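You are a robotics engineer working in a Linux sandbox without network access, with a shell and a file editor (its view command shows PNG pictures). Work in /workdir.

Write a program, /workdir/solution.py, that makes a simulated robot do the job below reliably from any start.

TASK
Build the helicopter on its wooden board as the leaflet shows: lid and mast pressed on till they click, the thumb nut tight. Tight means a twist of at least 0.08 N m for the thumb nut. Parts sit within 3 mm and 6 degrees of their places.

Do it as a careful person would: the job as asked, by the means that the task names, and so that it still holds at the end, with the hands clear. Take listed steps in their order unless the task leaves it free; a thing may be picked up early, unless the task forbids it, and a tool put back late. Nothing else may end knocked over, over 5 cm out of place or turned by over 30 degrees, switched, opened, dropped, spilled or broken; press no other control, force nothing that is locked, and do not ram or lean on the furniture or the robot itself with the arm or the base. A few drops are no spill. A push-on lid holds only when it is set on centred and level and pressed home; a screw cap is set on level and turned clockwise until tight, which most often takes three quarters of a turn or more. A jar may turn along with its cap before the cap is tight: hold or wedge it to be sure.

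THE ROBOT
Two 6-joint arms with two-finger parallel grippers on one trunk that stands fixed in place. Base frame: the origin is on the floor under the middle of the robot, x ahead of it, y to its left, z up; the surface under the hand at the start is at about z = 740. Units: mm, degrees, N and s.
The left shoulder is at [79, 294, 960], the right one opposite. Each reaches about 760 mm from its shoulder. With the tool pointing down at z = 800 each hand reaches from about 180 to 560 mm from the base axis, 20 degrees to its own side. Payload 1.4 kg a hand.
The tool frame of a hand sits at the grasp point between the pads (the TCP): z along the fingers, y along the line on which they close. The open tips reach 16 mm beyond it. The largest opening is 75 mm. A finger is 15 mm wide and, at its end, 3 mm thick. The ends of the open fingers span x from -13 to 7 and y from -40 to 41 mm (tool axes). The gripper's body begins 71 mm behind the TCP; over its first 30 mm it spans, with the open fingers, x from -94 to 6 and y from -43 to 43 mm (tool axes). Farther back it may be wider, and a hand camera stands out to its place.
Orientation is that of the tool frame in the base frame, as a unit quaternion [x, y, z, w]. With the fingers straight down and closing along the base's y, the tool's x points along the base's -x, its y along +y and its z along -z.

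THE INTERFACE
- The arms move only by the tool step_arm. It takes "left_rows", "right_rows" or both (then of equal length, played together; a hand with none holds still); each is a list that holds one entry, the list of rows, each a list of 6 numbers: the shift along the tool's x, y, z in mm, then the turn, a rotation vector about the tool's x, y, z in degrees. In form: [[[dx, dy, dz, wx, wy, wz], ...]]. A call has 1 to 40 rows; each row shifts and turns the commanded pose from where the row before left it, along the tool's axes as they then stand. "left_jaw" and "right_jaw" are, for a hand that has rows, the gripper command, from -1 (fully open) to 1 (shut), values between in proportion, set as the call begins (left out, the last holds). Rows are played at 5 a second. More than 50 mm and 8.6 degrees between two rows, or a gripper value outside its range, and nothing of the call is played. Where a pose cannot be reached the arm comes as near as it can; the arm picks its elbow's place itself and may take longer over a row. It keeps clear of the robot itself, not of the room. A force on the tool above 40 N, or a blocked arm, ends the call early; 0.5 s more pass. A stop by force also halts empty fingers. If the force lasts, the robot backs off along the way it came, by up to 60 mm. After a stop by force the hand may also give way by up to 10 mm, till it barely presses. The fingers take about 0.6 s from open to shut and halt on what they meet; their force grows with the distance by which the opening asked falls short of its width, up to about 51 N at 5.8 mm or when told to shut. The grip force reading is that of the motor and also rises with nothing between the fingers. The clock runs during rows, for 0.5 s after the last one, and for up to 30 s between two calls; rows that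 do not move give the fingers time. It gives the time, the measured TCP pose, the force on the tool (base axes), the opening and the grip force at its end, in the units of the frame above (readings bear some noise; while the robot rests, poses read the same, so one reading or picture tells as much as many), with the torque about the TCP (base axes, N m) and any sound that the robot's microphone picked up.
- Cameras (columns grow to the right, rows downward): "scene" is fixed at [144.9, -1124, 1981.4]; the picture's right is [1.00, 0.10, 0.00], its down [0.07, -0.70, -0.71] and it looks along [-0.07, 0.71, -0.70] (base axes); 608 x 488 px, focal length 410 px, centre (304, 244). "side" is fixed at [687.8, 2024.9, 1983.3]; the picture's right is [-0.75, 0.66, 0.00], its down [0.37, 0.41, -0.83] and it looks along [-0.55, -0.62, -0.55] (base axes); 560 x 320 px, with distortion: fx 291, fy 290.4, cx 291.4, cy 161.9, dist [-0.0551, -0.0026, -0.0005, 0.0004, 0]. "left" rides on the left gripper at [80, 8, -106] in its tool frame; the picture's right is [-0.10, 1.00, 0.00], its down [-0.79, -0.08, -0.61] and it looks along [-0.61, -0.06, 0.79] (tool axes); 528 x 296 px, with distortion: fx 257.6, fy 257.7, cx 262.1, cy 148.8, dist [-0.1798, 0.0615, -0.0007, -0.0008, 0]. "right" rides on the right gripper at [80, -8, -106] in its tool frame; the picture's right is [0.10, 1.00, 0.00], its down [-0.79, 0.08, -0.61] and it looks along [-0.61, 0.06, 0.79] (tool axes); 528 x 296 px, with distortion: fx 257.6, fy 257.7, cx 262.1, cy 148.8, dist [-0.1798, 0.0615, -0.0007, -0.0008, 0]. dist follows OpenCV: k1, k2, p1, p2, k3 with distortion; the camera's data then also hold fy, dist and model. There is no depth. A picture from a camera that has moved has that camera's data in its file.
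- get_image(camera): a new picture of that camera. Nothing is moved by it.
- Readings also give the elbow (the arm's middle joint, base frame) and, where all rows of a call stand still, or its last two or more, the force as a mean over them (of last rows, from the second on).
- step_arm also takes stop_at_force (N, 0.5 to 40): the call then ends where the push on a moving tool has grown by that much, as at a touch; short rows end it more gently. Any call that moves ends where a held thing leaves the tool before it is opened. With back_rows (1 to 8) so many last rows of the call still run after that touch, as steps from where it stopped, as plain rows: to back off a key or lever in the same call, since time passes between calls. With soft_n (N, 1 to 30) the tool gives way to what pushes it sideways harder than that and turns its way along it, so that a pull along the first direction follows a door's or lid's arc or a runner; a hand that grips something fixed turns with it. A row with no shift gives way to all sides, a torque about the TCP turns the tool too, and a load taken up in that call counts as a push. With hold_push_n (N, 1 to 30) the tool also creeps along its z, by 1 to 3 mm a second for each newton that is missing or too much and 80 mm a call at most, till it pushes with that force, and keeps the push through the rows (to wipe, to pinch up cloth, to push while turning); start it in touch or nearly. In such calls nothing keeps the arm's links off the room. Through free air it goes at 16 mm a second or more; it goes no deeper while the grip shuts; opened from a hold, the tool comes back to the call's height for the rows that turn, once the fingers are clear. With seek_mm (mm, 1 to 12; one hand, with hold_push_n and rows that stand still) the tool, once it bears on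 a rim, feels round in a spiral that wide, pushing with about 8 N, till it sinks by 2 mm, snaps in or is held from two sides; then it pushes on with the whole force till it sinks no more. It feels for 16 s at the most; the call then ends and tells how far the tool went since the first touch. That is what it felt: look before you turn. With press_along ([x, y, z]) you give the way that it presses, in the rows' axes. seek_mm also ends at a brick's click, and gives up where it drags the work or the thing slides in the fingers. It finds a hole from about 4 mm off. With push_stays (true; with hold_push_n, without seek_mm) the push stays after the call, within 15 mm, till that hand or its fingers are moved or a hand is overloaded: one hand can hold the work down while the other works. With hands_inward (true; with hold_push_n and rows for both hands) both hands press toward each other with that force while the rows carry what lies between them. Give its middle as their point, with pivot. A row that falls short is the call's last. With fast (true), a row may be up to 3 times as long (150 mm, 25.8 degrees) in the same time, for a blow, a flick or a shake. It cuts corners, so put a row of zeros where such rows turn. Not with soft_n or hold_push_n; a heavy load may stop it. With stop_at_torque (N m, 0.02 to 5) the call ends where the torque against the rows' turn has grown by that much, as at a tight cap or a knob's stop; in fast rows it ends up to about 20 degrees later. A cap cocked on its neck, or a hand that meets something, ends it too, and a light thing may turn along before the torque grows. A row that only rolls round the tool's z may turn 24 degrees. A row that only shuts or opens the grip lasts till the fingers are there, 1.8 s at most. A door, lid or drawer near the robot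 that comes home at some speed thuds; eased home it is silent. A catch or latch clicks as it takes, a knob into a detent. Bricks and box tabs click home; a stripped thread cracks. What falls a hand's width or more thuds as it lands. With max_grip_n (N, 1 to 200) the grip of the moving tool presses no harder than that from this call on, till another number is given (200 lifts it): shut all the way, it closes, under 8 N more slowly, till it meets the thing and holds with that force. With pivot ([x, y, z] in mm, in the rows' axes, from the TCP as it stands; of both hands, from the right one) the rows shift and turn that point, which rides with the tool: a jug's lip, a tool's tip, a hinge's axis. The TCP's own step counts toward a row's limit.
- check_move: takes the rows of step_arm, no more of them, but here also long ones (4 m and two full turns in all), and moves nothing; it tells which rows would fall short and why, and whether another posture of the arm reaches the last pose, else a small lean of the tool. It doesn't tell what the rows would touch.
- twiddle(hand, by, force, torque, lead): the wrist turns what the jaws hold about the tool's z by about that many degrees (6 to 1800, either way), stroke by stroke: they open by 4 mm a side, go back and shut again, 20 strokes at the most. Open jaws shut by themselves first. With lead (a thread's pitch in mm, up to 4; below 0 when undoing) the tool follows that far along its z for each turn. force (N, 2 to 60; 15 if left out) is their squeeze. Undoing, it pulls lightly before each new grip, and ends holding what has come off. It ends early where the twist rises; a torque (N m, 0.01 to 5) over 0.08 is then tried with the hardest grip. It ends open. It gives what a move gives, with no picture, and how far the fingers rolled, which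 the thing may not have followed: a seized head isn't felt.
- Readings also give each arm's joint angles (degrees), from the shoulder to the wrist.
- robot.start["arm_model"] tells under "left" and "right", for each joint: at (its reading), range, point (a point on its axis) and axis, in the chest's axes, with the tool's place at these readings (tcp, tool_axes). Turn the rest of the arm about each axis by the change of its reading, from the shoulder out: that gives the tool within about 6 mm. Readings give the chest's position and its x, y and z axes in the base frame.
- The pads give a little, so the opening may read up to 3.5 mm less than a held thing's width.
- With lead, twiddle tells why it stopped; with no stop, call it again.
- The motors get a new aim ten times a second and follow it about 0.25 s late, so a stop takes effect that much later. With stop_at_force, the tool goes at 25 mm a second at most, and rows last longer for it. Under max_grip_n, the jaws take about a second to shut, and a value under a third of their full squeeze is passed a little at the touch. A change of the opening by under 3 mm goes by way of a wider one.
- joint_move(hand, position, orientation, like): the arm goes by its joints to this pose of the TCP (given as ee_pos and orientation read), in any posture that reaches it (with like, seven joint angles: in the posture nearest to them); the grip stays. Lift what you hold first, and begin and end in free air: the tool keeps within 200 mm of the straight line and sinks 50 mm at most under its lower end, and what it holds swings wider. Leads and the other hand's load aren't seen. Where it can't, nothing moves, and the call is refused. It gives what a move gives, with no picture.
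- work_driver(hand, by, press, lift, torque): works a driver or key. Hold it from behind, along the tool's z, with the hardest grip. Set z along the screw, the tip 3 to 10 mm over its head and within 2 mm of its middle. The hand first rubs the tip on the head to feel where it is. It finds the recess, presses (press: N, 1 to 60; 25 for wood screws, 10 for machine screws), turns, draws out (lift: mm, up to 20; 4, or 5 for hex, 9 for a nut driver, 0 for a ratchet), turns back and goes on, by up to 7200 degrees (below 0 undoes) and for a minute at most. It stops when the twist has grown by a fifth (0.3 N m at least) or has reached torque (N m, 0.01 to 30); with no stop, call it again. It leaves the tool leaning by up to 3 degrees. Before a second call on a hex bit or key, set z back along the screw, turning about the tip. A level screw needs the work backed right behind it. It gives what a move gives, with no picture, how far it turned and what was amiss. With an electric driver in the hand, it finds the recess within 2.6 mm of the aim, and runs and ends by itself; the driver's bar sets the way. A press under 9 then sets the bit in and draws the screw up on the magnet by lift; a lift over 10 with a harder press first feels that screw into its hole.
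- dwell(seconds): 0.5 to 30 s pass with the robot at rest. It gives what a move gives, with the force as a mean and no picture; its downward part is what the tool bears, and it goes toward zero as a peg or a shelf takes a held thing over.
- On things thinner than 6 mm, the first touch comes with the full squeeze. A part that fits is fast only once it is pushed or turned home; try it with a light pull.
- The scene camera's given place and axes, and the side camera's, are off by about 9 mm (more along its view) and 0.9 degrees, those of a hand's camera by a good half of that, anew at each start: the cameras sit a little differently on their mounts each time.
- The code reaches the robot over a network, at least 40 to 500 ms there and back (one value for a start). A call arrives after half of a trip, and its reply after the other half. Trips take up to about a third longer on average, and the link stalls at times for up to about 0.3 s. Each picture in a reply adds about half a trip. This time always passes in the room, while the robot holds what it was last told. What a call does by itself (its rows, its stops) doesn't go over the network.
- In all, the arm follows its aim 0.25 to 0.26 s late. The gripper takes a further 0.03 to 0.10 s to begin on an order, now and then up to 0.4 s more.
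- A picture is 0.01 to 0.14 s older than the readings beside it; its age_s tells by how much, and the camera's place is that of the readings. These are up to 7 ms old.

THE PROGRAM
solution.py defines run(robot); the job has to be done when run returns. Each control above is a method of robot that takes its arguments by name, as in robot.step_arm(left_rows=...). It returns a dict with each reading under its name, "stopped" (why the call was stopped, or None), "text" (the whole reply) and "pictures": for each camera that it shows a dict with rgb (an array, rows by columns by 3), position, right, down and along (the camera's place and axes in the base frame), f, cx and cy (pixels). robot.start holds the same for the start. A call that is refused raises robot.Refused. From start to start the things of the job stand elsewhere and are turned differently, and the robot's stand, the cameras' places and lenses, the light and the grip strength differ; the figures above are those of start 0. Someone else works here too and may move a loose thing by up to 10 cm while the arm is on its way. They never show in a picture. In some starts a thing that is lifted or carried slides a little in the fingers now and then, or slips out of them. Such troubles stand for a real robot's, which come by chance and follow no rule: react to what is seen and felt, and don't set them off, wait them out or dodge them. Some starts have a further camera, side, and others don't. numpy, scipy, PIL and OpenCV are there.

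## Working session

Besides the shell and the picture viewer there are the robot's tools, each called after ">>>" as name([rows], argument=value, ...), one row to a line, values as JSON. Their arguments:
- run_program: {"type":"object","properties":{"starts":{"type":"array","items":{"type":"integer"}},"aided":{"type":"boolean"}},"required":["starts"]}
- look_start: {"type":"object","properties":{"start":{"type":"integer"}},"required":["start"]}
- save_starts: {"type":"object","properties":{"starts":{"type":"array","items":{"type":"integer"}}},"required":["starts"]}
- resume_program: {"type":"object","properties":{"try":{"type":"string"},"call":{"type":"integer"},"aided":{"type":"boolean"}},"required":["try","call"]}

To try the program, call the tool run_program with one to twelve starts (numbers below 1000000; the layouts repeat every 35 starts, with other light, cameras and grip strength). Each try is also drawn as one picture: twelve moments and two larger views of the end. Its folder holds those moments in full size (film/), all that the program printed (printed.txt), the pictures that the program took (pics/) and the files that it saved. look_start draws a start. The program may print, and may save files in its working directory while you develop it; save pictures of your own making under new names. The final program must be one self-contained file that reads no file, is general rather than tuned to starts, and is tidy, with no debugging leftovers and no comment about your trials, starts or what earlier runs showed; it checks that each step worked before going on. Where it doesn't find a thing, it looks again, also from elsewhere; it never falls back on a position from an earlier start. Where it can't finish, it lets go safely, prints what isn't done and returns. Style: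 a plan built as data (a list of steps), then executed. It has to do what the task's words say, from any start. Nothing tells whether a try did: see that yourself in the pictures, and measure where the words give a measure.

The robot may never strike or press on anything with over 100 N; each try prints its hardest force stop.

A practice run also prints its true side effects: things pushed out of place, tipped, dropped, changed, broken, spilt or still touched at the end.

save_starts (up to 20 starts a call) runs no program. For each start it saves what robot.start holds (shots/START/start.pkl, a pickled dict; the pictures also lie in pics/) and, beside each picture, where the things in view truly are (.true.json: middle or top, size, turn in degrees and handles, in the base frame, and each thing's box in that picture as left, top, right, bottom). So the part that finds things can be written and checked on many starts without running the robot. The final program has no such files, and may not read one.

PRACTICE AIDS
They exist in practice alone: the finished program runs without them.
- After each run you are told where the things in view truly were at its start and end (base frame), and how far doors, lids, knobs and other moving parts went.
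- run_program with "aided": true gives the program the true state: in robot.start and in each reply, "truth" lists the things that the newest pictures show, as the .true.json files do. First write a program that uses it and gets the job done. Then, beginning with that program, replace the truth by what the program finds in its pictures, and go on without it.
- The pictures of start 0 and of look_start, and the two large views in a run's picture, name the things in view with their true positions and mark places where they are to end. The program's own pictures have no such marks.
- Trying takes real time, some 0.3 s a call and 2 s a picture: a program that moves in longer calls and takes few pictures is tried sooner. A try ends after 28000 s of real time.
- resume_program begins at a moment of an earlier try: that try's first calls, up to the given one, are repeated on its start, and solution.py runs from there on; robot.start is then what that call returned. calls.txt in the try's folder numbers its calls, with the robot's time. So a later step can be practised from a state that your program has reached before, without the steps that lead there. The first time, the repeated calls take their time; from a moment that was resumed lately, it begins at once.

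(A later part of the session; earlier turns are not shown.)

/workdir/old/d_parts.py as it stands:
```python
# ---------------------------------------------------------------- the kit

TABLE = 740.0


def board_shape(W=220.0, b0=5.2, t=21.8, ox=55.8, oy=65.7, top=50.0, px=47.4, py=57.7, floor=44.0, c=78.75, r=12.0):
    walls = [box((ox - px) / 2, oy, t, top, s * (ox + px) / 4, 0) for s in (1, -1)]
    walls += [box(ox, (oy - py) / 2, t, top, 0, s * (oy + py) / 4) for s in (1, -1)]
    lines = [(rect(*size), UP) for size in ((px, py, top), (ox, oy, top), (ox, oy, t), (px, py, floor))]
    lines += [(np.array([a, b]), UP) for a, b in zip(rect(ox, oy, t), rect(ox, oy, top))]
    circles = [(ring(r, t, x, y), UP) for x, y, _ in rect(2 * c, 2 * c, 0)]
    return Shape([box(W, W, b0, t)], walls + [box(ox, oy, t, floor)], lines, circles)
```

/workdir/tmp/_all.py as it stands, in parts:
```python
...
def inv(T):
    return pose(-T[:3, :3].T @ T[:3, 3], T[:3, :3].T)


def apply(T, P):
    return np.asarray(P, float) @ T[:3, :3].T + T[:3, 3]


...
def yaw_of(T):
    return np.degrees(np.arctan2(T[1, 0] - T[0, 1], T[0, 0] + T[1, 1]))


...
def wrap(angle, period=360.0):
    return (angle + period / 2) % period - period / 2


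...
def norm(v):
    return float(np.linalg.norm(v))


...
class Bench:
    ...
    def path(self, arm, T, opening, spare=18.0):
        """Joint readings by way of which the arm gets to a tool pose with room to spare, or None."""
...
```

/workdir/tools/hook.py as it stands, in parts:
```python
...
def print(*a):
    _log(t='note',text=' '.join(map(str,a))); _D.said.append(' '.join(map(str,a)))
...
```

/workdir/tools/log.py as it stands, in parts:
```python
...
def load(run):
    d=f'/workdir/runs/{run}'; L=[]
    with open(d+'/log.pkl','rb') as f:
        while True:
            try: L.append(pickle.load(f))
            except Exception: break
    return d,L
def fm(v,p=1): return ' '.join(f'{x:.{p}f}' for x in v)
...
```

```bash
cd /workdir; export OMP_NUM_THREADS=1 OPENBLAS_NUM_THREADS=1; cat > tmp/legs.py <<'E'
import sys; sys.path.insert(0,'/workdir/tools')
from log import *
# for each attempt at a leg: estimate and truth at the last look before lowering
for d in sum((sorted(glob.glob(f'/workdir/runs/{a}*')) for a in sys.argv[1:]),[]):
    r=os.path.basename(d); d,L=load(r); last=None; tr=None; plan=''; ms=[]
    for i,e in enumerate(L):
        if e['t']=='image': tr=e['truth']
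        if e['t']=='miss': ms.append(e['m'])
        if e['t']=='note' and e['text'].startswith('plan'): plan=e['text'].split()
        if e['t']=='look' and e['wanted'] and e['things'][e['wanted'][0]][0]=='leg' and len(e['wanted'])==1:
            T=e['things'][e['wanted'][0]][1]; lid=e['things'][4][1]; D=inv(lid)@T
            if 14<D[2,3]+60<21 and norm(D[:2,3])<30: last=(e,D,tr)
        if e['t']=='note' and ('leg was held' in e['text'] or 'leg ok' in e['text']) and last:
            lk,D,t=last; lid=[x for x in t if x['name']=='fuselage lid']; T=lk['things'][lk['wanted'][0]][1]
            legs=sorted((x for x in t if x['name']=='landing leg'),key=lambda x:norm(np.array(x['centre'])-apply(T,(43.5,0,49))))
            s=''
            if lid and legs:
                g=legs[0]; s=f"true dyaw {wrap(g['yaw']-lid[0]['yaw']-45,90):.0f} tilt {g['tilt']}"
            m=[m for m in ms if 13.5<m[2]<17]; m=m[-1] if m else np.zeros(6)
            print(r[9:],e['call'],'OK  ' if 'ok' in e['text'] else 'held',plan[2][0],'tilt',plan[8],f'leg{yaw_of(T):.0f}','miss',fm(m),s); ms=[]
E
python tmp/legs.py 018 016
```

```text
35 221 held r tilt 63 leg-134 miss 0.5 0.5 14.4 -0.1 0.1 -0.0 true dyaw 0 tilt 1
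35 239 held r tilt 63 leg-135 miss -0.4 0.4 15.6 0.1 -0.1 -0.1 true dyaw 0 tilt 1
35 254 held r tilt 63 leg-134 miss 0.5 0.3 13.6 -0.0 0.2 0.2 true dyaw 0 tilt 1
35 268 held r tilt 63 leg-134 miss 0.3 -0.4 14.3 0.1 -0.1 0.0 true dyaw 0 tilt 1
35 289 OK   r tilt 63 leg-134 miss 0.1 0.1 14.5 -0.1 -0.0 -0.0 true dyaw 0 tilt 1
35 323 OK   l tilt 20 leg-134 miss -0.3 0.1 14.2 0.2 0.3 -0.2 true dyaw 0 tilt 1
35 365 held l tilt 47 leg-44 miss 2.6 -0.6 13.7 0.1 -0.6 -0.3 true dyaw 0 tilt 0
35 380 held l tilt 47 leg-44 miss 0.2 0.2 15.3 -0.1 -0.1 0.1 true dyaw 0 tilt 0
35 396 held l tilt 47 leg-44 miss -0.7 0.1 15.2 -0.0 0.1 0.2 true dyaw 0 tilt 0
35 417 OK   l tilt 47 leg-44 miss -0.2 0.5 14.7 -0.0 -0.1 -0.0 true dyaw 0 tilt 1
35 477 OK   r tilt 57 leg46 miss 0.6 -0.0 14.9 0.1 0.2 -0.0 true dyaw 0 tilt 0
37 218 held r tilt 20 leg-135 miss 0.2 0.3 14.3 -0.0 0.1 0.1 true dyaw 0 tilt 1
37 238 OK   r tilt 20 leg-135 miss -0.0 -0.4 15.7 -0.2 0.2 -0.0 true dyaw 0 tilt 0
37 274 OK   l tilt 20 leg135 miss 0.0 0.0 0.0 0.0 0.0 0.0 true dyaw 0 tilt 0
37 316 held l tilt 62 leg-45 miss 0.2 -0.0 14.9 0.2 -0.2 0.2 true dyaw 1 tilt 1
37 329 held l tilt 62 leg-45 miss 0.3 -0.5 14.6 -0.2 -0.2 0.2 true dyaw 1 tilt 0
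37 352 held l tilt 62 leg-45 miss 0.1 -0.0 14.1 0.0 0.0 -0.2 true dyaw 1 tilt 0
37 375 OK   l tilt 62 leg-45 miss -0.3 -0.2 13.6 -0.1 -0.0 0.2 true dyaw 1 tilt 0
37 426 OK   r tilt 41 leg44 miss -0.7 0.0 14.9 0.1 0.0 -0.4 true dyaw 0 tilt 0
38 241 held r tilt 56 leg46 miss 0.2 0.4 13.7 -0.0 0.1 -0.1 true dyaw 0 tilt 0
38 258 held r tilt 56 leg45 miss -0.1 0.7 15.0 0.2 -0.1 0.0 true dyaw 0 tilt 0
38 271 held r tilt 56 leg46 miss 0.1 0.5 14.6 0.2 0.2 0.0 true dyaw 0 tilt 1
38 286 held r tilt 56 leg46 miss -0.2 0.5 14.7 -0.2 0.3 0.0 true dyaw 0 tilt 1
38 309 OK   r tilt 56 leg46 miss 0.1 0.5 16.0 0.1 -0.1 0.0 true dyaw 0 tilt 1
38 350 held r tilt 59 leg-44 miss -0.2 -0.2 14.5 -0.1 -0.1 -0.2 true dyaw 0 tilt 3
38 366 held r tilt 59 leg-44 miss -0.6 -0.3 13.9 -0.4 0.1 0.2 true dyaw 0 tilt 3
38 380 held r tilt 59 leg-45 miss 0.3 0.2 13.7 0.1 -0.0 -0.0 true dyaw 0 tilt 3
38 393 held r tilt 59 leg-45 miss 0.1 0.4 14.6 0.2 0.1 -0.4 true dyaw 0 tilt 3
38 408 held r tilt 59 leg-44 miss 0.7 -0.2 14.0 0.4 -0.6 0.2 true dyaw 1 tilt 3
39 330 OK   r tilt 49 leg45 miss 0.9 0.5 13.6 0.3 -0.0 0.0 true dyaw 0 tilt 1
39 378 OK   l tilt 55 leg-45 miss -0.5 0.4 14.8 -0.2 0.0 -0.0 true dyaw 0 tilt 0
39 415 OK   l tilt 20 leg135 miss 0.4 0.0 13.9 0.3 -0.2 -0.1 true dyaw 0 tilt 1
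39 486 held r tilt 37 leg-135 miss 0.6 -0.2 14.8 -0.3 -0.1 -0.3 true dyaw 0 tilt 0
39 507 OK   r tilt 37 leg-134 miss 0.3 -0.2 14.7 0.0 0.0 0.1 true dyaw 0 tilt 0
44 244 held r tilt 20 leg-134 miss 0.5 -0.3 15.7 -0.2 0.1 -0.1 true dyaw 1 tilt 0
44 266 OK   r tilt 20 leg-134 miss -0.6 -0.3 15.3 0.0 0.1 0.1 true dyaw 1 tilt 0
44 303 OK   l tilt 20 leg136 miss -0.0 0.6 16.6 -0.0 0.1 -0.2 true dyaw 0 tilt 0
44 348 held l tilt 55 leg-44 miss 1.5 -0.3 14.3 -0.1 -0.4 0.2 true dyaw 0 tilt 0
44 368 held l tilt 55 leg-44 miss 0.6 -0.2 14.2 -0.2 -0.2 -0.1 true dyaw 0 tilt 1
44 388 held l tilt 55 leg-44 miss -0.3 -0.0 14.4 0.1 0.0 0.0 true dyaw 0 tilt 1
44 409 OK   l tilt 55 leg-44 miss -0.2 -0.3 13.6 0.1 0.1 0.2 true dyaw 0 tilt 1
44 453 held r tilt 50 leg46 miss -0.5 0.0 13.8 -0.1 0.1 -0.2 true dyaw 0 tilt 1
44 465 held r tilt 50 leg46 miss -0.4 0.0 14.7 -0.1 -0.1 -0.1 true dyaw 0 tilt 1
44 488 OK   r tilt 50 leg46 miss 0.7 -0.2 16.1 -0.1 0.2 0.1 true dyaw 0 tilt 1
59 258 OK   r tilt 36 leg-135 miss 0.0 -0.1 15.2 -0.1 0.1 0.1 true dyaw 0 tilt 0
59 286 held l tilt 24 leg136 miss -0.7 -0.1 14.5 0.1 0.1 -0.1 true dyaw 1 tilt 1
59 300 held l tilt 24 leg135 miss -1.2 0.5 14.0 -0.1 0.1 0.0 true dyaw 1 tilt 0
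59 320 held l tilt 24 leg135 miss -2.1 0.4 14.3 0.1 0.5 -0.3 true dyaw 1 tilt 1
59 341 OK   l tilt 24 leg135 miss -0.6 0.1 13.7 0.0 0.3 0.0 true dyaw 1 tilt 0
59 381 held r tilt 62 leg-45 miss 0.2 0.9 14.5 -0.2 0.1 -0.1 true dyaw 0 tilt 0
59 405 OK   r tilt 62 leg-45 miss -0.4 -0.7 14.9 -0.1 0.0 -0.1 true dyaw 0 tilt 1
59 452 OK   r tilt 50 leg45 miss -0.4 -0.2 15.4 0.1 -0.0 -0.0 true dyaw 0 tilt 0
64 247 OK   r tilt 59 leg45 miss -0.3 -0.3 13.5 -0.2 -0.1 -0.0 true dyaw 0 tilt 1
64 315 OK   l tilt 55 leg-45 miss 0.5 1.7 14.3 0.1 -0.3 0.2 true dyaw 0 tilt 0
64 355 OK   l tilt 24 leg135 miss -1.2 -0.3 14.0 -0.2 0.0 0.0 true dyaw 0 tilt 0
64 434 OK   r tilt 49 leg-135 miss -0.3 0.1 14.8 0.2 0.1 0.0 true dyaw 0 tilt 0
13 236 held r tilt 58 leg44 miss -0.3 -0.6 13.9 -0.0 0.0 -0.2 true dyaw 0 tilt 1
13 260 OK   r tilt 58 leg45 miss 0.4 -0.1 16.1 0.1 -0.3 -0.1 true dyaw 0 tilt 1
13 315 OK   r tilt 56 leg-45 miss -0.0 0.1 14.8 0.1 0.1 0.0 true dyaw 0 tilt 1
13 350 OK   l tilt 20 leg135 miss 0.3 -0.5 14.4 0.2 -0.0 -0.0 true dyaw 0 tilt 0
13 405 held r tilt 26 leg-135 miss -0.1 -0.4 13.8 0.0 0.0 0.1 true dyaw 0 tilt 0
13 425 OK   r tilt 26 leg-135 miss -0.5 0.4 14.0 0.2 -0.1 0.1 true dyaw 1 tilt 0
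16 227 OK   r tilt 51 leg-135 miss 0.0 0.1 14.9 0.1 -0.4 0.1 true dyaw 0 tilt 0
16 261 OK   l tilt 20 leg135 miss 0.0 0.0 0.0 0.0 0.0 0.0 true dyaw 0 tilt 0
16 312 OK   l tilt 59 leg-45 miss 0.1 -0.5 15.1 -0.1 0.1 0.1 true dyaw 0 tilt 0
16 353 held r tilt 49 leg45 miss 0.1 -0.4 15.1 -0.2 0.1 -0.1 true dyaw 0 tilt 1
16 374 OK   r tilt 49 leg45 miss -0.3 0.3 13.9 -0.1 -0.1 0.0 true dyaw 0 tilt 0
```

```bash
cd /workdir && ls && wc -l src/*.py tools/*.py && ls runs | tail -30
```

```text
old
pics
runs
shots
solution.py
src
start0
tmp
tools
   103 src/a_geom.py
   143 src/b_shape.py
   187 src/c_vision.py
   176 src/d_parts.py
    88 src/e_kin.py
   170 src/f_world.py
   155 src/g_arm.py
   188 src/h_bench.py
   220 src/i_route.py
   220 src/j_find.py
   374 src/k_skills.py
    55 src/l_main.py
    50 tools/base.py
    11 tools/build.py
    27 tools/dev.py
     9 tools/ed.py
    71 tools/fake.py
    92 tools/hook.py
    17 tools/lay.py
    39 tools/log.py
    28 tools/mklay.py
    17 tools/mont.py
    13 tools/notes.py
    14 tools/picks.py
    18 tools/replay.py
    45 tools/shapefit.py
    15 tools/sur.py
     9 tools/trace.py
  2554 total
006_start9
007_start5
007_start9
008_start29
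008_start9
009_start29
010_start29
011_start29
012_start29
012_start3
013_start13
013_start16
013_start2
013_start29
013_start3
013_start8
014_start8
015_start13
015_start16
016_start13
016_start16
017_start16
018_start35
018_start37
018_start38
018_start39
018_start44
018_start47
018_start59
018_start64
```

```bash
cd /workdir && cat src/k_skills.py
```

```text
# ---------------------------------------------------------------- handling parts


def check_grip(arm):
    """Makes sure that the jaws still hold their load."""
    if not -4.5 < arm.opening - arm.hold.width < 2.5:
        thing, arm.load = arm.load, None
        thing.ride(thing.room)
        thing.known, thing.match = False, 0.0
        raise Trouble(f"the {thing.name} is not in the jaws, which stand at {arm.opening:.1f} mm")


def look_at_load(bench, arm, *watchers, roll=1.2):
    """Finds how the load sits in the jaws; it may have slid."""
    thing = arm.load
    check_grip(arm)
    pad = inv(thing.local) @ pose(PAD)
    spindle = pad[:3, 3], pad[:3, :3] @ arm.hold.spindle
    thing.loosen((0.3, 0.05, 0.3, 0.2, 0.5, 0.2), pad)
    thing.unroll(roll * (thing.kind.period > 0), *spindle)
    found = [bench.look(eye, thing)[0] for eye in (arm, *watchers)]
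    if False in found:
        thing.loosen((3, 0.2, 3, 2, 8, 2), pad)
        thing.unroll(10 * (thing.kind.period > 0), *spindle)
        found = [bench.fit(eye, thing) for eye in (arm, *watchers)]
    return True in found


def take(bench, hold, thing):
    """Takes a thing from where it rests, or from the other hand."""
    arm, giver, planned, on_peg = hold.arm, bench.holding(thing), thing.T, thing.parent is bench.holder
    bench.travel(arm, backed(thing.T @ hold.grasp, APPROACH), hold.width + PICK_SLACK)
    for distance in (18, 6):
        if giver:
            look_at_load(bench, giver)
        found, = bench.look(arm, thing)
        if found is False or norm(thing.T[:3, 3] - planned[:3, 3]) > 25:
            arm.glide(backed(arm.tool.T, 30 * (distance < 18)))
            thing.match = bench.holder.match = 0.0
            raise Trouble(f"the {thing.name} is not where it was")
        arm.glide(backed(thing.T @ hold.grasp, distance))
    arm.settle(thing.T @ hold.grasp)
    arm.jaws(0)
    if not -4.5 < arm.opening - hold.width < 2.5:
        width = arm.opening
        arm.jaws(hold.width + PICK_SLACK)
        arm.glide(backed(arm.tool.T, APPROACH))
        thing.match = bench.holder.match = 0.0
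        raise Trouble(f"the jaws missed the {thing.name} and stood at {width:.1f} mm")
    pad = hold.grasp @ pose(PAD)
    thing.ride(arm.tool)
    thing.loosen((0.7, 1.5, 0.7, 1.5, 1.5, 1.5), pad)
    thing.pin(arm.tool, inv(hold.grasp), (3, 0.25, 3, 1, 4, 1), pad)
    arm.load, arm.hold = thing, hold
    if giver:
        let_go(giver, PICK_SLACK)
    elif on_peg:
        draw_off(bench, arm)
    else:
        arm.glide(raised(arm.tool.T, thing.lift), 5)
    look_at_load(bench, arm, roll=5)


def draw_off(bench, arm):
    """Draws a leg off its peg. If the holder comes along, it is set down again and let go."""
    leg, holder, start = arm.load, bench.holder, arm.tool.T
    on_holder = inv(holder.T) @ leg.T
    arm.wiggle(start, 20)
    for _ in range(2):
        holder.loosen((0.7, 0.7, 0, 0, 0, 0.5))
        if bench.look(arm, holder)[0] is not False and arm.tool.T[2, 3] - start[2, 3] > 14:
            arm.glide(raised(start, leg.lift), 5)
            return
        arm.wiggle(raised(start, 20), 0.1, 4)
    arm.glide(start, 3, learn=0)
    let_go(arm, PICK_SLACK)
    leg.put(holder, on_holder, (0.4, 0.4, 0.3, 0.5, 0.5, 1.5))
    holder.loosen((5, 5, 0, 0, 0, 4))
    bench.look(arm, holder)
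    raise Trouble("the leg did not come off its peg")


def let_go(arm, slack):
    """Opens the jaws and draws them back."""
    thing, arm.load = arm.load, None
    if thing.parent is arm.tool:
        thing.ride(thing.room)
    arm.jaws(arm.hold.width + slack)
    arm.glide(backed(arm.tool.T, APPROACH), 6)


def set_down(bench, arm, T):
    """Stands the load on the table."""
    thing = arm.load
    bench.travel(arm, raised(T, 25) @ inv(thing.local))
    look_at_load(bench, arm)
    arm.glide(raised(T, 6) @ inv(thing.local))
    arm.glide(raised(T, -1.5) @ inv(thing.local), 3, learn=0)
    x, y, _ = thing.T[:3, 3]
    yaw = yaw_of(thing.T)
    let_go(arm, PICK_SLACK)
    thing.lies_at(flat(x, y, TABLE, yaw), 2.5, 4)
    bench.look(arm, thing)


def press(bench, arm, clicks, seat):
    """Pushes straight down, the harder bit by bit, until so many catches hold. The seat gives the tool's pose at the touch."""
    for force in range(4, 33, 4):
        if bench.latched() < clicks:
            arm.bear_down(seat(), force)
    arm.bear_down(seat(), 0)
    arm.tool.read(arm.q, 2.0)
    return bench.latched() >= clicks


class Fitting:
    """The putting of an arm's load into its place."""

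    def __init__(self, bench, hold, step, base):
        self.bench, self.arm, self.thing, self.drop = bench, hold.arm, hold.arm.load, hold.drop
        self.step, self.base = step, base
        self.watchers, self.aside = [], np.zeros(3)
        self.thing.rename(flat(0, 0, 0, -hold.spin))

    def tool_at(self, height):
        return shifted(self.base.T @ self.step.at, self.aside + height * self.base.T[:3, 2]) @ inv(self.thing.local)

    def miss(self):
        """How far the part is from its place: shift and turn in the place's axes, taken at its socket."""
        socket = pose(self.thing.kind.socket * UP)
        miss = gap(shifted(self.base.T @ self.step.at, self.aside) @ socket, self.thing.T @ socket)
        return miss * np.r_[np.ones(5), self.thing.kind.period > 0]

    def go(self, height, stride=3.0, **options):
        self.arm.glide(self.tool_at(height), stride, **options)

    def look(self):
        look_at_load(self.bench, self.arm, *self.watchers)

    def approach(self):
        """Brings the part over its place, and the other hand's camera to the side of it."""
        bench, arm, depth = self.bench, self.arm, self.step.depth
        bench.travel(arm, self.tool_at(depth + HOVER))
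        self.look()
        watcher, joint = bench.other(arm), apply(self.base.T @ self.step.at, (0, 0, depth + self.thing.kind.socket))
        sweep = [body for T in (self.tool_at(depth), self.tool_at(self.drop), backed(self.tool_at(self.drop), APPROACH))
                 for body in gripper(T, WIDEST) + arm.links(arm.tool.readings_for(T))]
        if not watcher.load and bench.watch(watcher, joint, [self.base, self.thing], joint - arm.camera.T[:3, 3], sweep):
            self.watchers = [watcher]
            bench.look(watcher, self.base, self.thing)

    def align(self):
        """Centres the part just above its first touch. The last steps all lead down, which keeps the joints' play on one side."""
        depth = self.step.depth
        for above in (13, 8, 4.5):
            self.go(depth + above, 4)
            if above < 10:
                self.look()
        for tolerance in (0.7, 0.8, 1.0, 1.2, 1.5):
            self.go(depth + 2)
            if norm(self.miss()[:2]) < tolerance:
                break
            self.go(depth + 9, 8, learn=0)
            self.go(depth + 5, learn=0.3)

    def lower(self, end):
        """Lowers the part in short steps, to the end height or until it is held up. Tells the height it got to."""
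        arm, height, free = self.arm, self.step.depth + 2, self.arm.force[2]
        while height > end:
            entering = height > self.step.depth - 7
            heights = np.linspace(height, max(end, height - (2 if entering else 9)), 2 if entering else 4)[1:]
            arm.play([arm.tool.readings_for(self.tool_at(h)) for h in heights], learn=0)
            height = heights[-1]
            lag = self.miss()[2] - height
            if lag > 4.5 or (lag > 2 and arm.force[2] - free > 4.5):
                break
        return self.miss()[2]

    def enter(self):
        """Gets the part into its guide and down to where it is let go. Where it is held up, it is tried a little aside."""
        depth, end = self.step.depth, self.drop or -2
        for aside in ((0, 0), (0, 0), (1.1, 0), (-0.55, 1), (-0.55, -1)):
            self.aside = np.r_[aside, 0.0]
            self.align()
            height = self.lower(end)
            while end + 5 < height < depth - 4:
                self.arm.wiggle(self.tool_at(height - 2), max(end + 2 - height, -12))
                before, height = height, self.miss()[2]
                if height > before - 3:
                    break
            if height < min(depth - min(3.5, depth / 2), max(end + 5, self.step.drop + 4)):
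                self.look()
                if norm(self.miss()[:2]) < 4 and self.miss()[2] < depth - min(2, depth / 3):
                    self.aside = np.zeros(3)
                    return
            print(f"The {self.thing.name} was held up {height:.1f} mm above its place.")
            if height < depth - 2:
                self.arm.wiggle(self.tool_at(height), depth + 3 - height)
            self.go(depth + 17, 5)
            self.arm.tool.read(self.arm.q, 2.0)
        self.go(self.step.depth + HOVER)
        raise Trouble(f"the {self.thing.name} does not go in")

    def confirm(self):
        """Looks whether the part, let go, sits in its place."""
        bench, thing, step = self.bench, self.thing, self.step
        thing.put(self.base, step.at, (0.7, 0.7, 3 + self.drop / 2, 1.5, 1.5, 3 if thing.kind.period else 0))
        found = [bench.look(eye, thing)[0] for eye in (self.arm, *self.watchers)]
        miss = self.miss()
        if True not in found or norm(miss[:3]) > 2.6 or norm(miss[3:5]) > 4:
            raise Trouble(f"the {thing.name} does not sit in its place")
        thing.pin(self.base, step.at, (0.6, 0.6, 0.4, 0.5, 0.5, 10))
        thing.built = True

    def run(self):
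        self.approach()
        self.enter()
        if self.step.clicks and not press(self.bench, self.arm, self.step.clicks, lambda: self.tool_at(max(self.miss()[2] - 1, 0))):
            print(f"The {self.thing.name} has not clicked.")
        let_go(self.arm, RELEASE_SLACK)
        self.confirm()


class Screwing:
    """The turning of the nut on the mast. The hand leans toward its shoulder and swings round the mast, stroke by stroke."""
    OPENING, TWIST = 40.0, 0.13

    def __init__(self, bench, step):
        self.bench, self.step, self.nut, self.mast = bench, step, bench.named(step.part)[0], bench.named(step.base)[0]
        _, self.arm, self.lean, self.headings = min((self.longest_stroke(arm, lean) for arm in bench.arms for lean in range(0, 55, 9)),
                                                    key=lambda stroke: stroke[0])
        if len(self.headings) < 5:
            raise Trouble("the nut cannot be reached for turning")

    def tool_at(self, heading, lean, sink=0.0):
        return flat(*apply(self.nut.T, (0, 0, 9 - sink)), heading) @ pose(R=turn((0, -lean, 0)) @ DOWN) @ pose(-PAD)

    def longest_stroke(self, arm, lean):
        """A cost, and the headings in clockwise order, of an arm's best stroke at a lean."""
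        headings, fixtures = np.arange(180, -180, -4), self.bench.fixtures(self.nut)
        tools = np.array([self.tool_at(heading, lean) for heading in headings])
        margins = arm.chain.margin(arm.tool.roughly_for(tools))
        free = [margin > 9 and arm.room_at(T, self.OPENING, fixtures, reach=3) > 1.5 for margin, T in zip(margins, tools)]
        stroke = max((list(run) for good, run in itertools.groupby(range(len(free)), free.__getitem__) if good), key=len, default=[])
        while len(stroke) > 29:
            stroke.pop(0 if margins[stroke[0]] < margins[stroke[-1]] else -1)
        return lean / 6 - len(stroke), arm, lean, headings[stroke]

    def swing(self, headings, sink=0.0, **options):
        return self.arm.play([self.arm.tool.readings_for(self.tool_at(h, self.lean, sink)) for h in headings], **options)

    def look(self):
        """Tells how far the nut has yet to go down."""
        for leeway in ((0.15, 0.15, 0.6, 0.1, 0.1, 0), (3, 3, 3, 2, 2, 0)):
            self.nut.loosen(leeway)
            if self.bench.look(self.arm, self.nut)[0]:
                return (inv(self.mast.T @ self.step.at) @ self.nut.T)[2, 3]
        raise Trouble("the nut is not on the mast")

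    def grip(self, force):
        self.arm.settle(self.tool_at(self.headings[0], self.lean), 1.0)
        self.arm.play([], 0, rest=7, learn=0, max_grip_n=force)
        if not -4.5 < self.arm.opening - 28 < 2.5:
            raise Trouble(f"the jaws missed the nut and stood at {self.arm.opening:.1f} mm")

    def stroke(self, force):
        """Grips the nut, turns it, lets go and swings back. Tells whether it withstood the twist."""
        arm = self.arm
        self.grip(force)
        stopped = self.swing(self.headings[1:], 0.5, learn=0, stop_at_torque=self.TWIST)
        arm.play([], self.OPENING, rest=3, learn=0)
        heading = yaw_of(arm.tool.T @ inv(self.tool_at(0, self.lean)))
        self.swing([h for h in self.headings[::2][::-1] if h > heading] or self.headings[:1])
        return stopped is not None

    def turn_home(self):
        """Turns the nut until it has withstood the twist three times in a row. A grip that slips there is made firmer."""
        force, stops = 16, 0
        for _ in range(3600 // np.ptp(self.headings) + 6):
            left = self.look()
            stops = stops + 1 if self.stroke(force) else 0
            if stops == 3 and left < 2.5:
                return
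            force = min(force + 3 * (left < 0.5 and not stops), 28)
        raise Trouble("the nut does not come tight")

    def run(self):
        bench, arm = self.bench, self.arm
        bench.park(bench.other(arm))
        bench.travel(arm, backed(self.tool_at(self.headings[0], self.lean), APPROACH), self.OPENING)
        try:
            self.look()
            arm.glide(backed(self.tool_at(self.headings[0], self.lean), 8))
            self.turn_home()
            if bench.latched() < self.step.clicks:
                self.grip(40)
                if not press(bench, arm, self.step.clicks, lambda: self.tool_at(self.headings[0], self.lean, 1)):
                    print("A catch has not clicked again.")
        finally:
            arm.jaws(self.OPENING)
            arm.glide(backed(arm.tool.T, APPROACH), 6)


def tighten(bench, step):
    Screwing(bench, step).run()
    return True


def pass_on(bench, thing, hold, place, takeover):
    """Brings a thing to a place where it can be grasped anew."""
    thing.relays += 1
    if thing.kind.stands:
        set_down(bench, hold.arm, place)
    else:
        bench.travel(hold.arm, place @ inv(thing.local))
        take(bench, takeover, thing)


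def locate(bench, thing):
    """Makes sure that it is known where a thing lies, and how it is turned."""
    root = bench.holder if thing.parent is bench.holder else thing
    if root.match < MATCHED and not bench.holding(thing):
        find(bench, root)
    if not thing.oriented:
        orient(bench, thing)


def choose(bench, step, goal):
    """The part for a step: the one in hand, or else the nearest."""
    spare = [t for t in bench.named(step.part) if not t.built]
    thing = min(spare, key=lambda t: (not bench.holding(t), not t.known, norm(t.T[:3, 3] - goal[:3, 3])))
    locate(bench, thing)
    return thing


def build(bench, step):
    """Makes one move toward a step's end: takes the part, passes it on, or fits it. Tells whether the step is done."""
    base, = bench.named(step.base)
    goal = base.T @ step.at
    thing = choose(bench, step, goal)
    hold, place, takeover = next_move(bench, thing, step, goal)
    try:
        if hold.arm.load is not thing:
            aim = thing.T @ hold.grasp
            take(bench, hold, thing)
        elif place is None:
            aim = goal @ flat(0, 0, 0, hold.spin) @ hold.grasp
            Fitting(bench, hold, step, base).run()
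        if place is not None:
            aim = place @ hold.grasp
            pass_on(bench, thing, hold, place, takeover)
    except Trouble:
        hold.arm.failures.append(aim)
        raise
    return thing.built


def lay_out(bench, step):
    """Moves a part that the rotors would later put out of reach. Tells whether none such is left."""
    poses, coming = {"board": bench.board.T}, []
    for earlier in [*itertools.takewhile(lambda other: other is not step, ASSEMBLY), step]:
        poses[earlier.part] = poses[earlier.base] @ earlier.at
        coming.append((KINDS[earlier.part].shape, poses[earlier.part]))
    for thing in sorted(bench.named(step.part), key=lambda t: not bench.holding(t)):
        locate(bench, thing)
        hold, place, takeover = next_move(bench, thing, step, poses[step.part], coming[:-1])
        if place is not None:
            if hold.arm.load is not thing:
                take(bench, hold, thing)
            pass_on(bench, thing, hold, place, takeover)
            return False
    return True
```

```bash
cd /workdir && cat src/a_geom.py src/d_parts.py src/l_main.py
```

```text
import collections
import contextlib
import copy
import functools
import itertools

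import cv2
import numpy as np
from scipy.sparse.csgraph import dijkstra
from scipy.spatial import ConvexHull
from scipy.spatial.transform import Rotation

# ---------------------------------------------------------------- geometry

DOWN = np.diag([-1.0, 1.0, -1.0])
X, Y, UP = np.eye(3)
TABLE = 740.0


def turn(vec):
    """Rotation matrix of a rotation vector in degrees."""
    return cv2.Rodrigues(np.radians(np.asarray(vec, float)))[0]


def turn_of(R):
    """Rotation vector in degrees of a rotation matrix."""
    return np.degrees(Rotation.from_matrix(R[:3, :3]).as_rotvec())


def pose(p=(0, 0, 0), R=None):
    T = np.eye(4)
    T[:3, 3] = p
    if R is not None:
        T[:3, :3] = R
    return T


def flat(x, y, z, yaw=0.0):
    return pose((x, y, z), turn((0, 0, yaw)))


def inv(T):
    return pose(-T[:3, :3].T @ T[:3, 3], T[:3, :3].T)


def apply(T, P):
    return np.asarray(P, float) @ T[:3, :3].T + T[:3, 3]


def step_of(d):
    """Pose of a shift and a turn, six numbers in mm and degrees."""
    return pose(d[:3], turn(d[3:]))


def gap(A, B):
    """The six numbers that lead from pose A to pose B, in A's axes."""
    D = inv(A) @ B
    return np.r_[D[:3, 3], turn_of(D)]


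def carry(T):
    """Turns a small step of a frame into that of the frame which rides on it at T."""
    back = T[:3, :3].T
    return np.block([[back, back @ np.radians(np.cross(np.eye(3), T[:3, 3])).T], [np.zeros((3, 3)), back]])


def shifted(T, d):
    return pose(T[:3, 3] + d, T[:3, :3])


def raised(T, height):
    return shifted(T, height * UP)


def backed(T, distance):
    return shifted(T, -distance * T[:3, 2])


def blend(A, B, s):
    return pose(A[:3, 3] + s * (B[:3, 3] - A[:3, 3]), A[:3, :3] @ turn(s * gap(A, B)[3:]))


def yaw_of(T):
    return np.degrees(np.arctan2(T[1, 0] - T[0, 1], T[0, 0] + T[1, 1]))


def tilt_of(T):
    return np.degrees(np.arccos(np.clip(T[2, 2], -1, 1)))


def wrap(angle, period=360.0):
    return (angle + period / 2) % period - period / 2


def unit(v):
    v = np.asarray(v, float)
    return v / np.maximum(np.linalg.norm(v, axis=-1, keepdims=True), 1e-12)


def norm(v):
    return float(np.linalg.norm(v))


# ---------------------------------------------------------------- the gripper

# Slices of a finger: tool z, x of its far edge, y of its inner and of its outer face. Its near face is at x = 5.5.
FINGER = [(16.4, -5.2, 0.0, 2.5), (2.5, -20.8, 0.5, 5.1), (-9.8, -30.8, 1.05, 7.4), (-27.5, -45.0, 1.7, 14.9),
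          (-39.5, -55.0, 2.1, 20.0), (-51.5, -80.0, 2.4, 24.7), (-58.0, -86.0, 3.1, 24.7)]
PAD = np.array([0.0, 0.0, 10.0])
WIDEST = 75.0
PICK_SLACK, RELEASE_SLACK = 14.0, 7.0  # how much wider than a thing the jaws open
HOUSING = Shape([], [box(110, 96, -90, -64, -44), drum(36, -170, -90, -44, n=10), box(50, 50, -135, -85, -80),
                     apply(pose((86, 0, -114), turn((0, -38, 0))), box(28, 52, -14, 14)), rod(9, (-14, 0, -131), (80, 0, -116), n=6)], skin=9.0)


@functools.lru_cache(None)
def jaws(opening):
    solids, lines = [box(92, opening + 50, -72, -58, -40.5)], []
    for side in (1, -1):
        slices = [np.array([(x, side * (y + opening / 2), z) for x, y in ((5.5, inner), (5.5, outer), (far, outer), (far, inner))])
                  for z, far, inner, outer in FINGER]
        solids += [np.vstack(slices[:3]), np.vstack(slices[2:5]), np.vstack(slices[4:])]
        for a, b in zip(slices[:5], slices[1:]):
            lines += [(np.array([a[1], b[1]]), X), (np.array([a[3], b[3]]), -side * Y)]
        lines += [(slices[0][:2], X), (slices[0][[0, 3]], -side * Y)]
    return Shape([], solids, lines[:], spacing=0.8, skin=4.0)


def gripper(T, opening):
    return [(jaws(round(opening)), T), (HOUSING, T)]


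# ---------------------------------------------------------------- the kit

BOARD_TOP, CRADLE_FLOOR = 20.0, 42.0
PEG_RADIUS = 22.7


def board_shape():
    t, top, outer, pocket = BOARD_TOP, 49.4, (56.7, 66.6), (46.0, 56.3)
    lines = [(rect(*size, z), UP) for size, z in ((pocket, top), (outer, top), (outer, t), (pocket, CRADLE_FLOOR))]
    lines += [(np.array(line), UP) for line in zip(rect(*outer, t), rect(*outer, top))]
    circles = [(ring(12, t, x, y), UP) for x, y, _ in rect(158.5, 158.5, 0)]
    return Shape([box(220, 220, 4, t)], walls(outer, pocket, t, top) + [box(*outer, t, CRADLE_FLOOR)], lines, circles, skin=6.0)


def walls(outer, inner, z0, z1):
    (a, b), (c, d) = outer, inner
    return ([box((a - c) / 2, b, z0, z1, s * (a + c) / 4) for s in (1, -1)]
            + [box(a, (b - d) / 2, z0, z1, 0, s * (b + d) / 4) for s in (1, -1)])


def fuselage_shape(shoulder=38.0, top=43.5, a=50.0, b=40.0, c=44.8, d=34.5, t=2.4, divider=43.0):
    lines = [(rect(a, b, top), UP), (rect(c, d, top), UP), (rect(a, b, shoulder), UP)]
    lines += [(np.array([(x, -d / 2, divider), (x, d / 2, divider)]), UP) for x in (t / 2, -t / 2)]
    return Shape([box(56, 46, 0, shoulder)], walls((a, b), (c, d), shoulder, top) + [box(t, d, shoulder, divider)], lines)


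def lid_shape(top=21.7, side=6.7, radius=PEG_RADIUS, peg=34.5, middle_side=7.9, middle=33.4):
    pegs = [apply(flat(0, 0, 0, 45 + 90 * k), box(side, side, top, peg, radius)) for k in range(4)]
    return Shape([box(56, 46, 0.6, top), box(middle_side, middle_side, top, middle)] + pegs)


def leg_shape(side=14.0, hole=7.2, neck_w=8.0, neck_x=13.0, z0=87.2, z1=95.7, r=2.7, knee_x=24.8, knee_z=91.3,
              ankle_x=88.5, ankle_z=5.0, foot_x=89.0, foot_r=7.8, foot_z=3.5):
    knee = (knee_x, 0, knee_z)
    return Shape([box(side, side, 82, 98), box(neck_x - side / 2, neck_w, z0, z1, (neck_x + side / 2) / 2),
                  drum(foot_r, 0, foot_z, foot_x, n=16), rod(r, (neck_x, 0, knee_z), knee), rod(r, knee, (ankle_x, 0, ankle_z))],
                 [], [(rect(hole, hole, 98), UP), (rect(hole, hole, 82), -UP)])


def holder_shape(base=13.3):
    return Shape([box(30, 160, base, 82, -3.4), box(68.5, 160, 0, base, -4.2)],
                 [box(6.5, 6.5, 82, 94, 0, y) for y in HOLDER_PEGS], skin=5.0)


def mast_shapes(side=20.2, z0=16.0, z1=18.3, boss=13.5, z2=31.7, r=3.95, top=123.7):
    """The mast, and its foot alone."""
    socket, disc = box(side, side, 0, z0), drum(29, z0, z1, n=32)
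    return Shape([socket, disc, drum(boss, z1, z2), drum(r, z2, top, n=12)]), Shape([socket], [disc], spacing=0.7)


def ring_shape(r, height, hole):
    return Shape([drum(r, 0.3, height - 0.4)], [], [(ring(hole, height - 0.4), UP), (ring(hole, 0.3), -UP)])


def panel_shape(t=3.2, r=12.0, hole=4.35, cells=83.2):
    return Shape([box(90, 90, 0, t), drum(r, t, 16)], [], [(ring(hole, 16), UP), (rect(cells, cells, t), UP)])


def rotor_shape(pitch, r=12.2, hole=4.1, z=8.0, w0=3.0, x1=23.0, w1=4.5, x2=41.0, w2=16.5, x3=75.0, w3=14.5, w4=5.5):
    chords = [np.array([(x, w, z + pitch * w), (x, -w, z - pitch * w)]) for x, w in ((r, w0), (x1, w1), (x2, w2), (x3, w3), (150, w4))]
    blades, lines = [], [(ring(hole, 16), UP), (ring(hole, 0), -UP)]
    for half in (chords, [c * (-1, -1, 1) for c in chords]):
        for a, b in zip(half, half[1:]):
            blades.append(np.vstack([a, b, a - 0.2 * UP, b - 0.2 * UP]))
            lines += [(np.array(line), side * UP) for line in zip(a, b) for side in (1, -1)]
        lines += [(chord, side * UP) for chord in half[3:] for side in (1, -1)]
    return Shape([drum(r, 0, 16)], blades, lines)


def sites(point, width, headings, cost=0.0, axis=UP):
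    """Places for the pads: their middle, the line on which they close, the width there, a cost, and the axis if it is round there."""
    across = unit(np.cross(Y, axis))
    return [(np.array(point, float), turn(h * axis) @ across, width, cost, axis * (len(headings) > 1)) for h in headings]


def dots(xs, ys, z):
    return np.array([(x, y, z) for x in xs for y in ys], float)


class Kind:
    """A sort of part: its shape, its colours, the turn after which it looks the same (0: round), and its grasps.
    The points of its first colour lie in a ring. Grasps for carrying are not firm enough for fitting."""

    def __init__(self, shape, marks, period, grips=(), carrying=(), stands=True, socket=0.0, lookalikes=(), showing=0.5):
        self.shape, self.marks, self.period, self.stands, self.socket = shape, marks, period, stands, socket
        self.lookalikes, self.showing = lookalikes, showing
        top = np.flatnonzero(shape.sharp & (np.maximum(shape.face_a[:, 2], shape.face_b[:, 2]) > 0.4))
        top = top[~shape.hides(1e4 * UP, shape.P[top], -0.15) | (len(marks) == 0)]
        self.probes = np.random.default_rng(0).permutation(top)[:48]  # edge points that show from above
        rows = []
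        for number, (point, closing, width, cost, axis) in enumerate([*grips, *carrying]):
            first = unit(np.cross(closing, np.cross(closing, UP + 1e-3 * X)))
            for side, angle in itertools.product((1, -1), np.arange(0, 360, 4)):
                z = turn(angle * closing) @ first
                R = np.c_[np.cross(side * closing, z), side * closing, z]
                rows.append((pose(point - R @ PAD, R), width, cost, axis @ R, number < len(grips)))
        if rows:
            self.grasps, self.width, self.cost, self.spindle, self.firm = map(np.array, zip(*rows))

    @functools.lru_cache(None)
    def grasp_room(self, g):
        """No cost if nothing but the pads touches the part in a grasp, else an endless one."""
        body, grasp, width = [(self.shape, np.eye(4))], self.grasps[g], self.width[g]
        clear = (clearance(gripper(grasp, width + 4), body, 2) > 1
                 and all(clearance(gripper(backed(grasp, d), width + PICK_SLACK), body, 4) > 3 for d in (0, 12, 28)))
        return 0.0 if clear else np.inf

    def twins(self, T):
        """The poses in which the part looks as it does at T."""
        return [T @ flat(0, 0, 0, yaw) for yaw in range(0, 360, self.period or 15)]


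def rod_sites():
    knee, down = np.array([24.8, 0, 91.3]), unit((63.7, 0, -86.3))
    around = range(0, 180, 15)
    return sum((sites(knee + s * down, 5.4, around, 1.5 + s / 40, down) for s in (12, 30, 55, 80)), [])


AROUND = range(0, 180, 12)
HOLDER_PEGS = (-57.75, -19.25, 19.25, 57.75)
MAST, MAST_FOOT = mast_shapes()
SHEET_UP = unit((130, 0, 267))
ROTOR_SITES = sites((0, 0, 10.5), 24, range(54, 127, 12)) + sites((0, 0, 19), 24, range(-48, 49, 12), 2.0)
KINDS = {
    "board": Kind(board_shape(), [("wood", ring(70, 20, n=8)), ("wood", rect(190, 190, 20))], 180,
                  lookalikes=[flat(0, 0, 0, 90)], showing=0.7),
    "holder": Kind(holder_shape(), [("wood", ring(5, 76, n=4)), ("wood", dots((-10, 4), (-72, -38, 38, 72), 80))], 360,
                   lookalikes=[flat(-7.6, 0, 0, 180)]),
    "leaflet": Kind(Shape([], [np.vstack([rect(190, 440, 0, 85), rect(30, 440, 280, 135)])], skin=20.0), [], 360),
    "fuselage": Kind(fuselage_shape(), [("dim", ring(11, 42, n=8)), ("pale", ring(46, 0, n=8))], 180,
                     sites((0, 0, 22), 46, [90]) + sites((0, 0, 22), 56, [0], 0.4)),
    "cell": Kind(Shape([box(19, 32, 0, 50)]), [("green", ring(5, 48, n=4)), ("green", box(13, 26, 4, 47))], 180,
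                 sites((0, 0, 41), 32, [90]) + sites((0, 0, 41), 19, [0])),
    "lid": Kind(lid_shape(), [("light", ring(14, 22, n=8)), ("pale", ring(46, 0, n=8))], 180,
                sites((0, 0, 12), 46, [90]) + sites((0, 0, 12), 56, [0], 0.4)),
    "leg": Kind(leg_shape(), [], 360, sites((0, 0, 92.5), 14, [90]), rod_sites(), stands=False, socket=82.0),
    "mast": Kind(MAST, [("dark", ring(22, 18, n=8)), ("pale", ring(45, 0, n=8))], 90, sites((0, 0, 78), 8, AROUND)),
    **{f"{colour} rotor": Kind(rotor_shape(pitch), [(colour, ring(8, 15, n=6)), (colour, dots((-135, -90, 90, 135), [0], 8)),
                                                    ("dark", dots((-55, 55), [0], 8))], 180, ROTOR_SITES)
       for colour, pitch in (("red", 0.2), ("blue", -0.2))},
    "spacer": Kind(ring_shape(10, 16, 4.2), [("yellow", ring(7, 15, n=6))], 0, sites((0, 0, 10.5), 20, AROUND)),
    "panel": Kind(panel_shape(), [("orange", ring(30, 3, n=8)), ("dark", ring(6, 15, n=4))], 90, sites((0, 0, 15), 24, AROUND)),
    "nut": Kind(ring_shape(13.7, 14, 4.3), [("light", ring(9, 14, n=6)), ("dim", dots([0], [0], 13)), ("pale", ring(24, 0, n=8))], 0,
                sites((0, 0, 10.5), 28, AROUND), sites((0, 0, 14), 28, AROUND, 1.5)),
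}


# ---------------------------------------------------------------- the plan

# A part goes to the pose `at` in the frame of its base. It first touches `depth` mm above that, and may slide the last `drop` mm.
# It is pressed on till `clicks` catches hold in all.
Step = collections.namedtuple("Step", "part base at depth drop clicks", defaults=(0, 0))

ASSEMBLY = [
    Step("fuselage", "board", flat(0, 0, CRADLE_FLOOR, 90), 8),
    Step("cell", "fuselage", flat(11.8, 0, 4), 40, 20),
    Step("cell", "fuselage", flat(-11.8, 0, 4), 40, 20),
    Step("lid", "fuselage", flat(0, 0, 38), 15, 0, 1),
    *(Step("leg", "lid", flat(0, 0, 0, yaw) @ flat(PEG_RADIUS, 0, -60), 13, 6) for yaw in (-45, -135, 45, 135)),
    Step("mast", "lid", flat(0, 0, 22, -90), 14, 0, 2),
    Step("red rotor", "mast", flat(0, 0, 32, -75), 92, 30),
    Step("spacer", "mast", flat(0, 0, 48), 76, 30),
    Step("blue rotor", "mast", flat(0, 0, 64, 35), 60, 30),
    Step("spacer", "mast", flat(0, 0, 80), 44, 25),
    Step("panel", "mast", flat(0, 0, 96), 28, 12),
    Step("nut", "mast", flat(0, 0, 120), 4),
]
PLAN = [
    *((lay_out, step) for step in ASSEMBLY[-4:]),
    *((build, step) for step in ASSEMBLY),
    (tighten, Step("nut", "mast", flat(0, 0, 112.6), 0, 0, 2)),
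]


def carry_out(bench, action, step):
    troubles = 0
    for _ in range(16):
        try:
            if action(bench, step):
                return True
        except Trouble as trouble:
            print(f"Trouble: {trouble}.")
            troubles += 1
            if troubles > 4:
                break
    return False


def run(robot):
    bench = Bench(robot)
    survey(bench)
    for number, (action, step) in enumerate(PLAN):
        if not carry_out(bench, action, step) and action is not lay_out:
            print("Not done:", ", ".join(left.part for _, left in PLAN[number:]))
            break
    else:
        print("The helicopter is built.")
    for arm in bench.arms:
        try:
            bench.park(arm)
        except Trouble as trouble:
            print(f"Trouble: {trouble}.")
```

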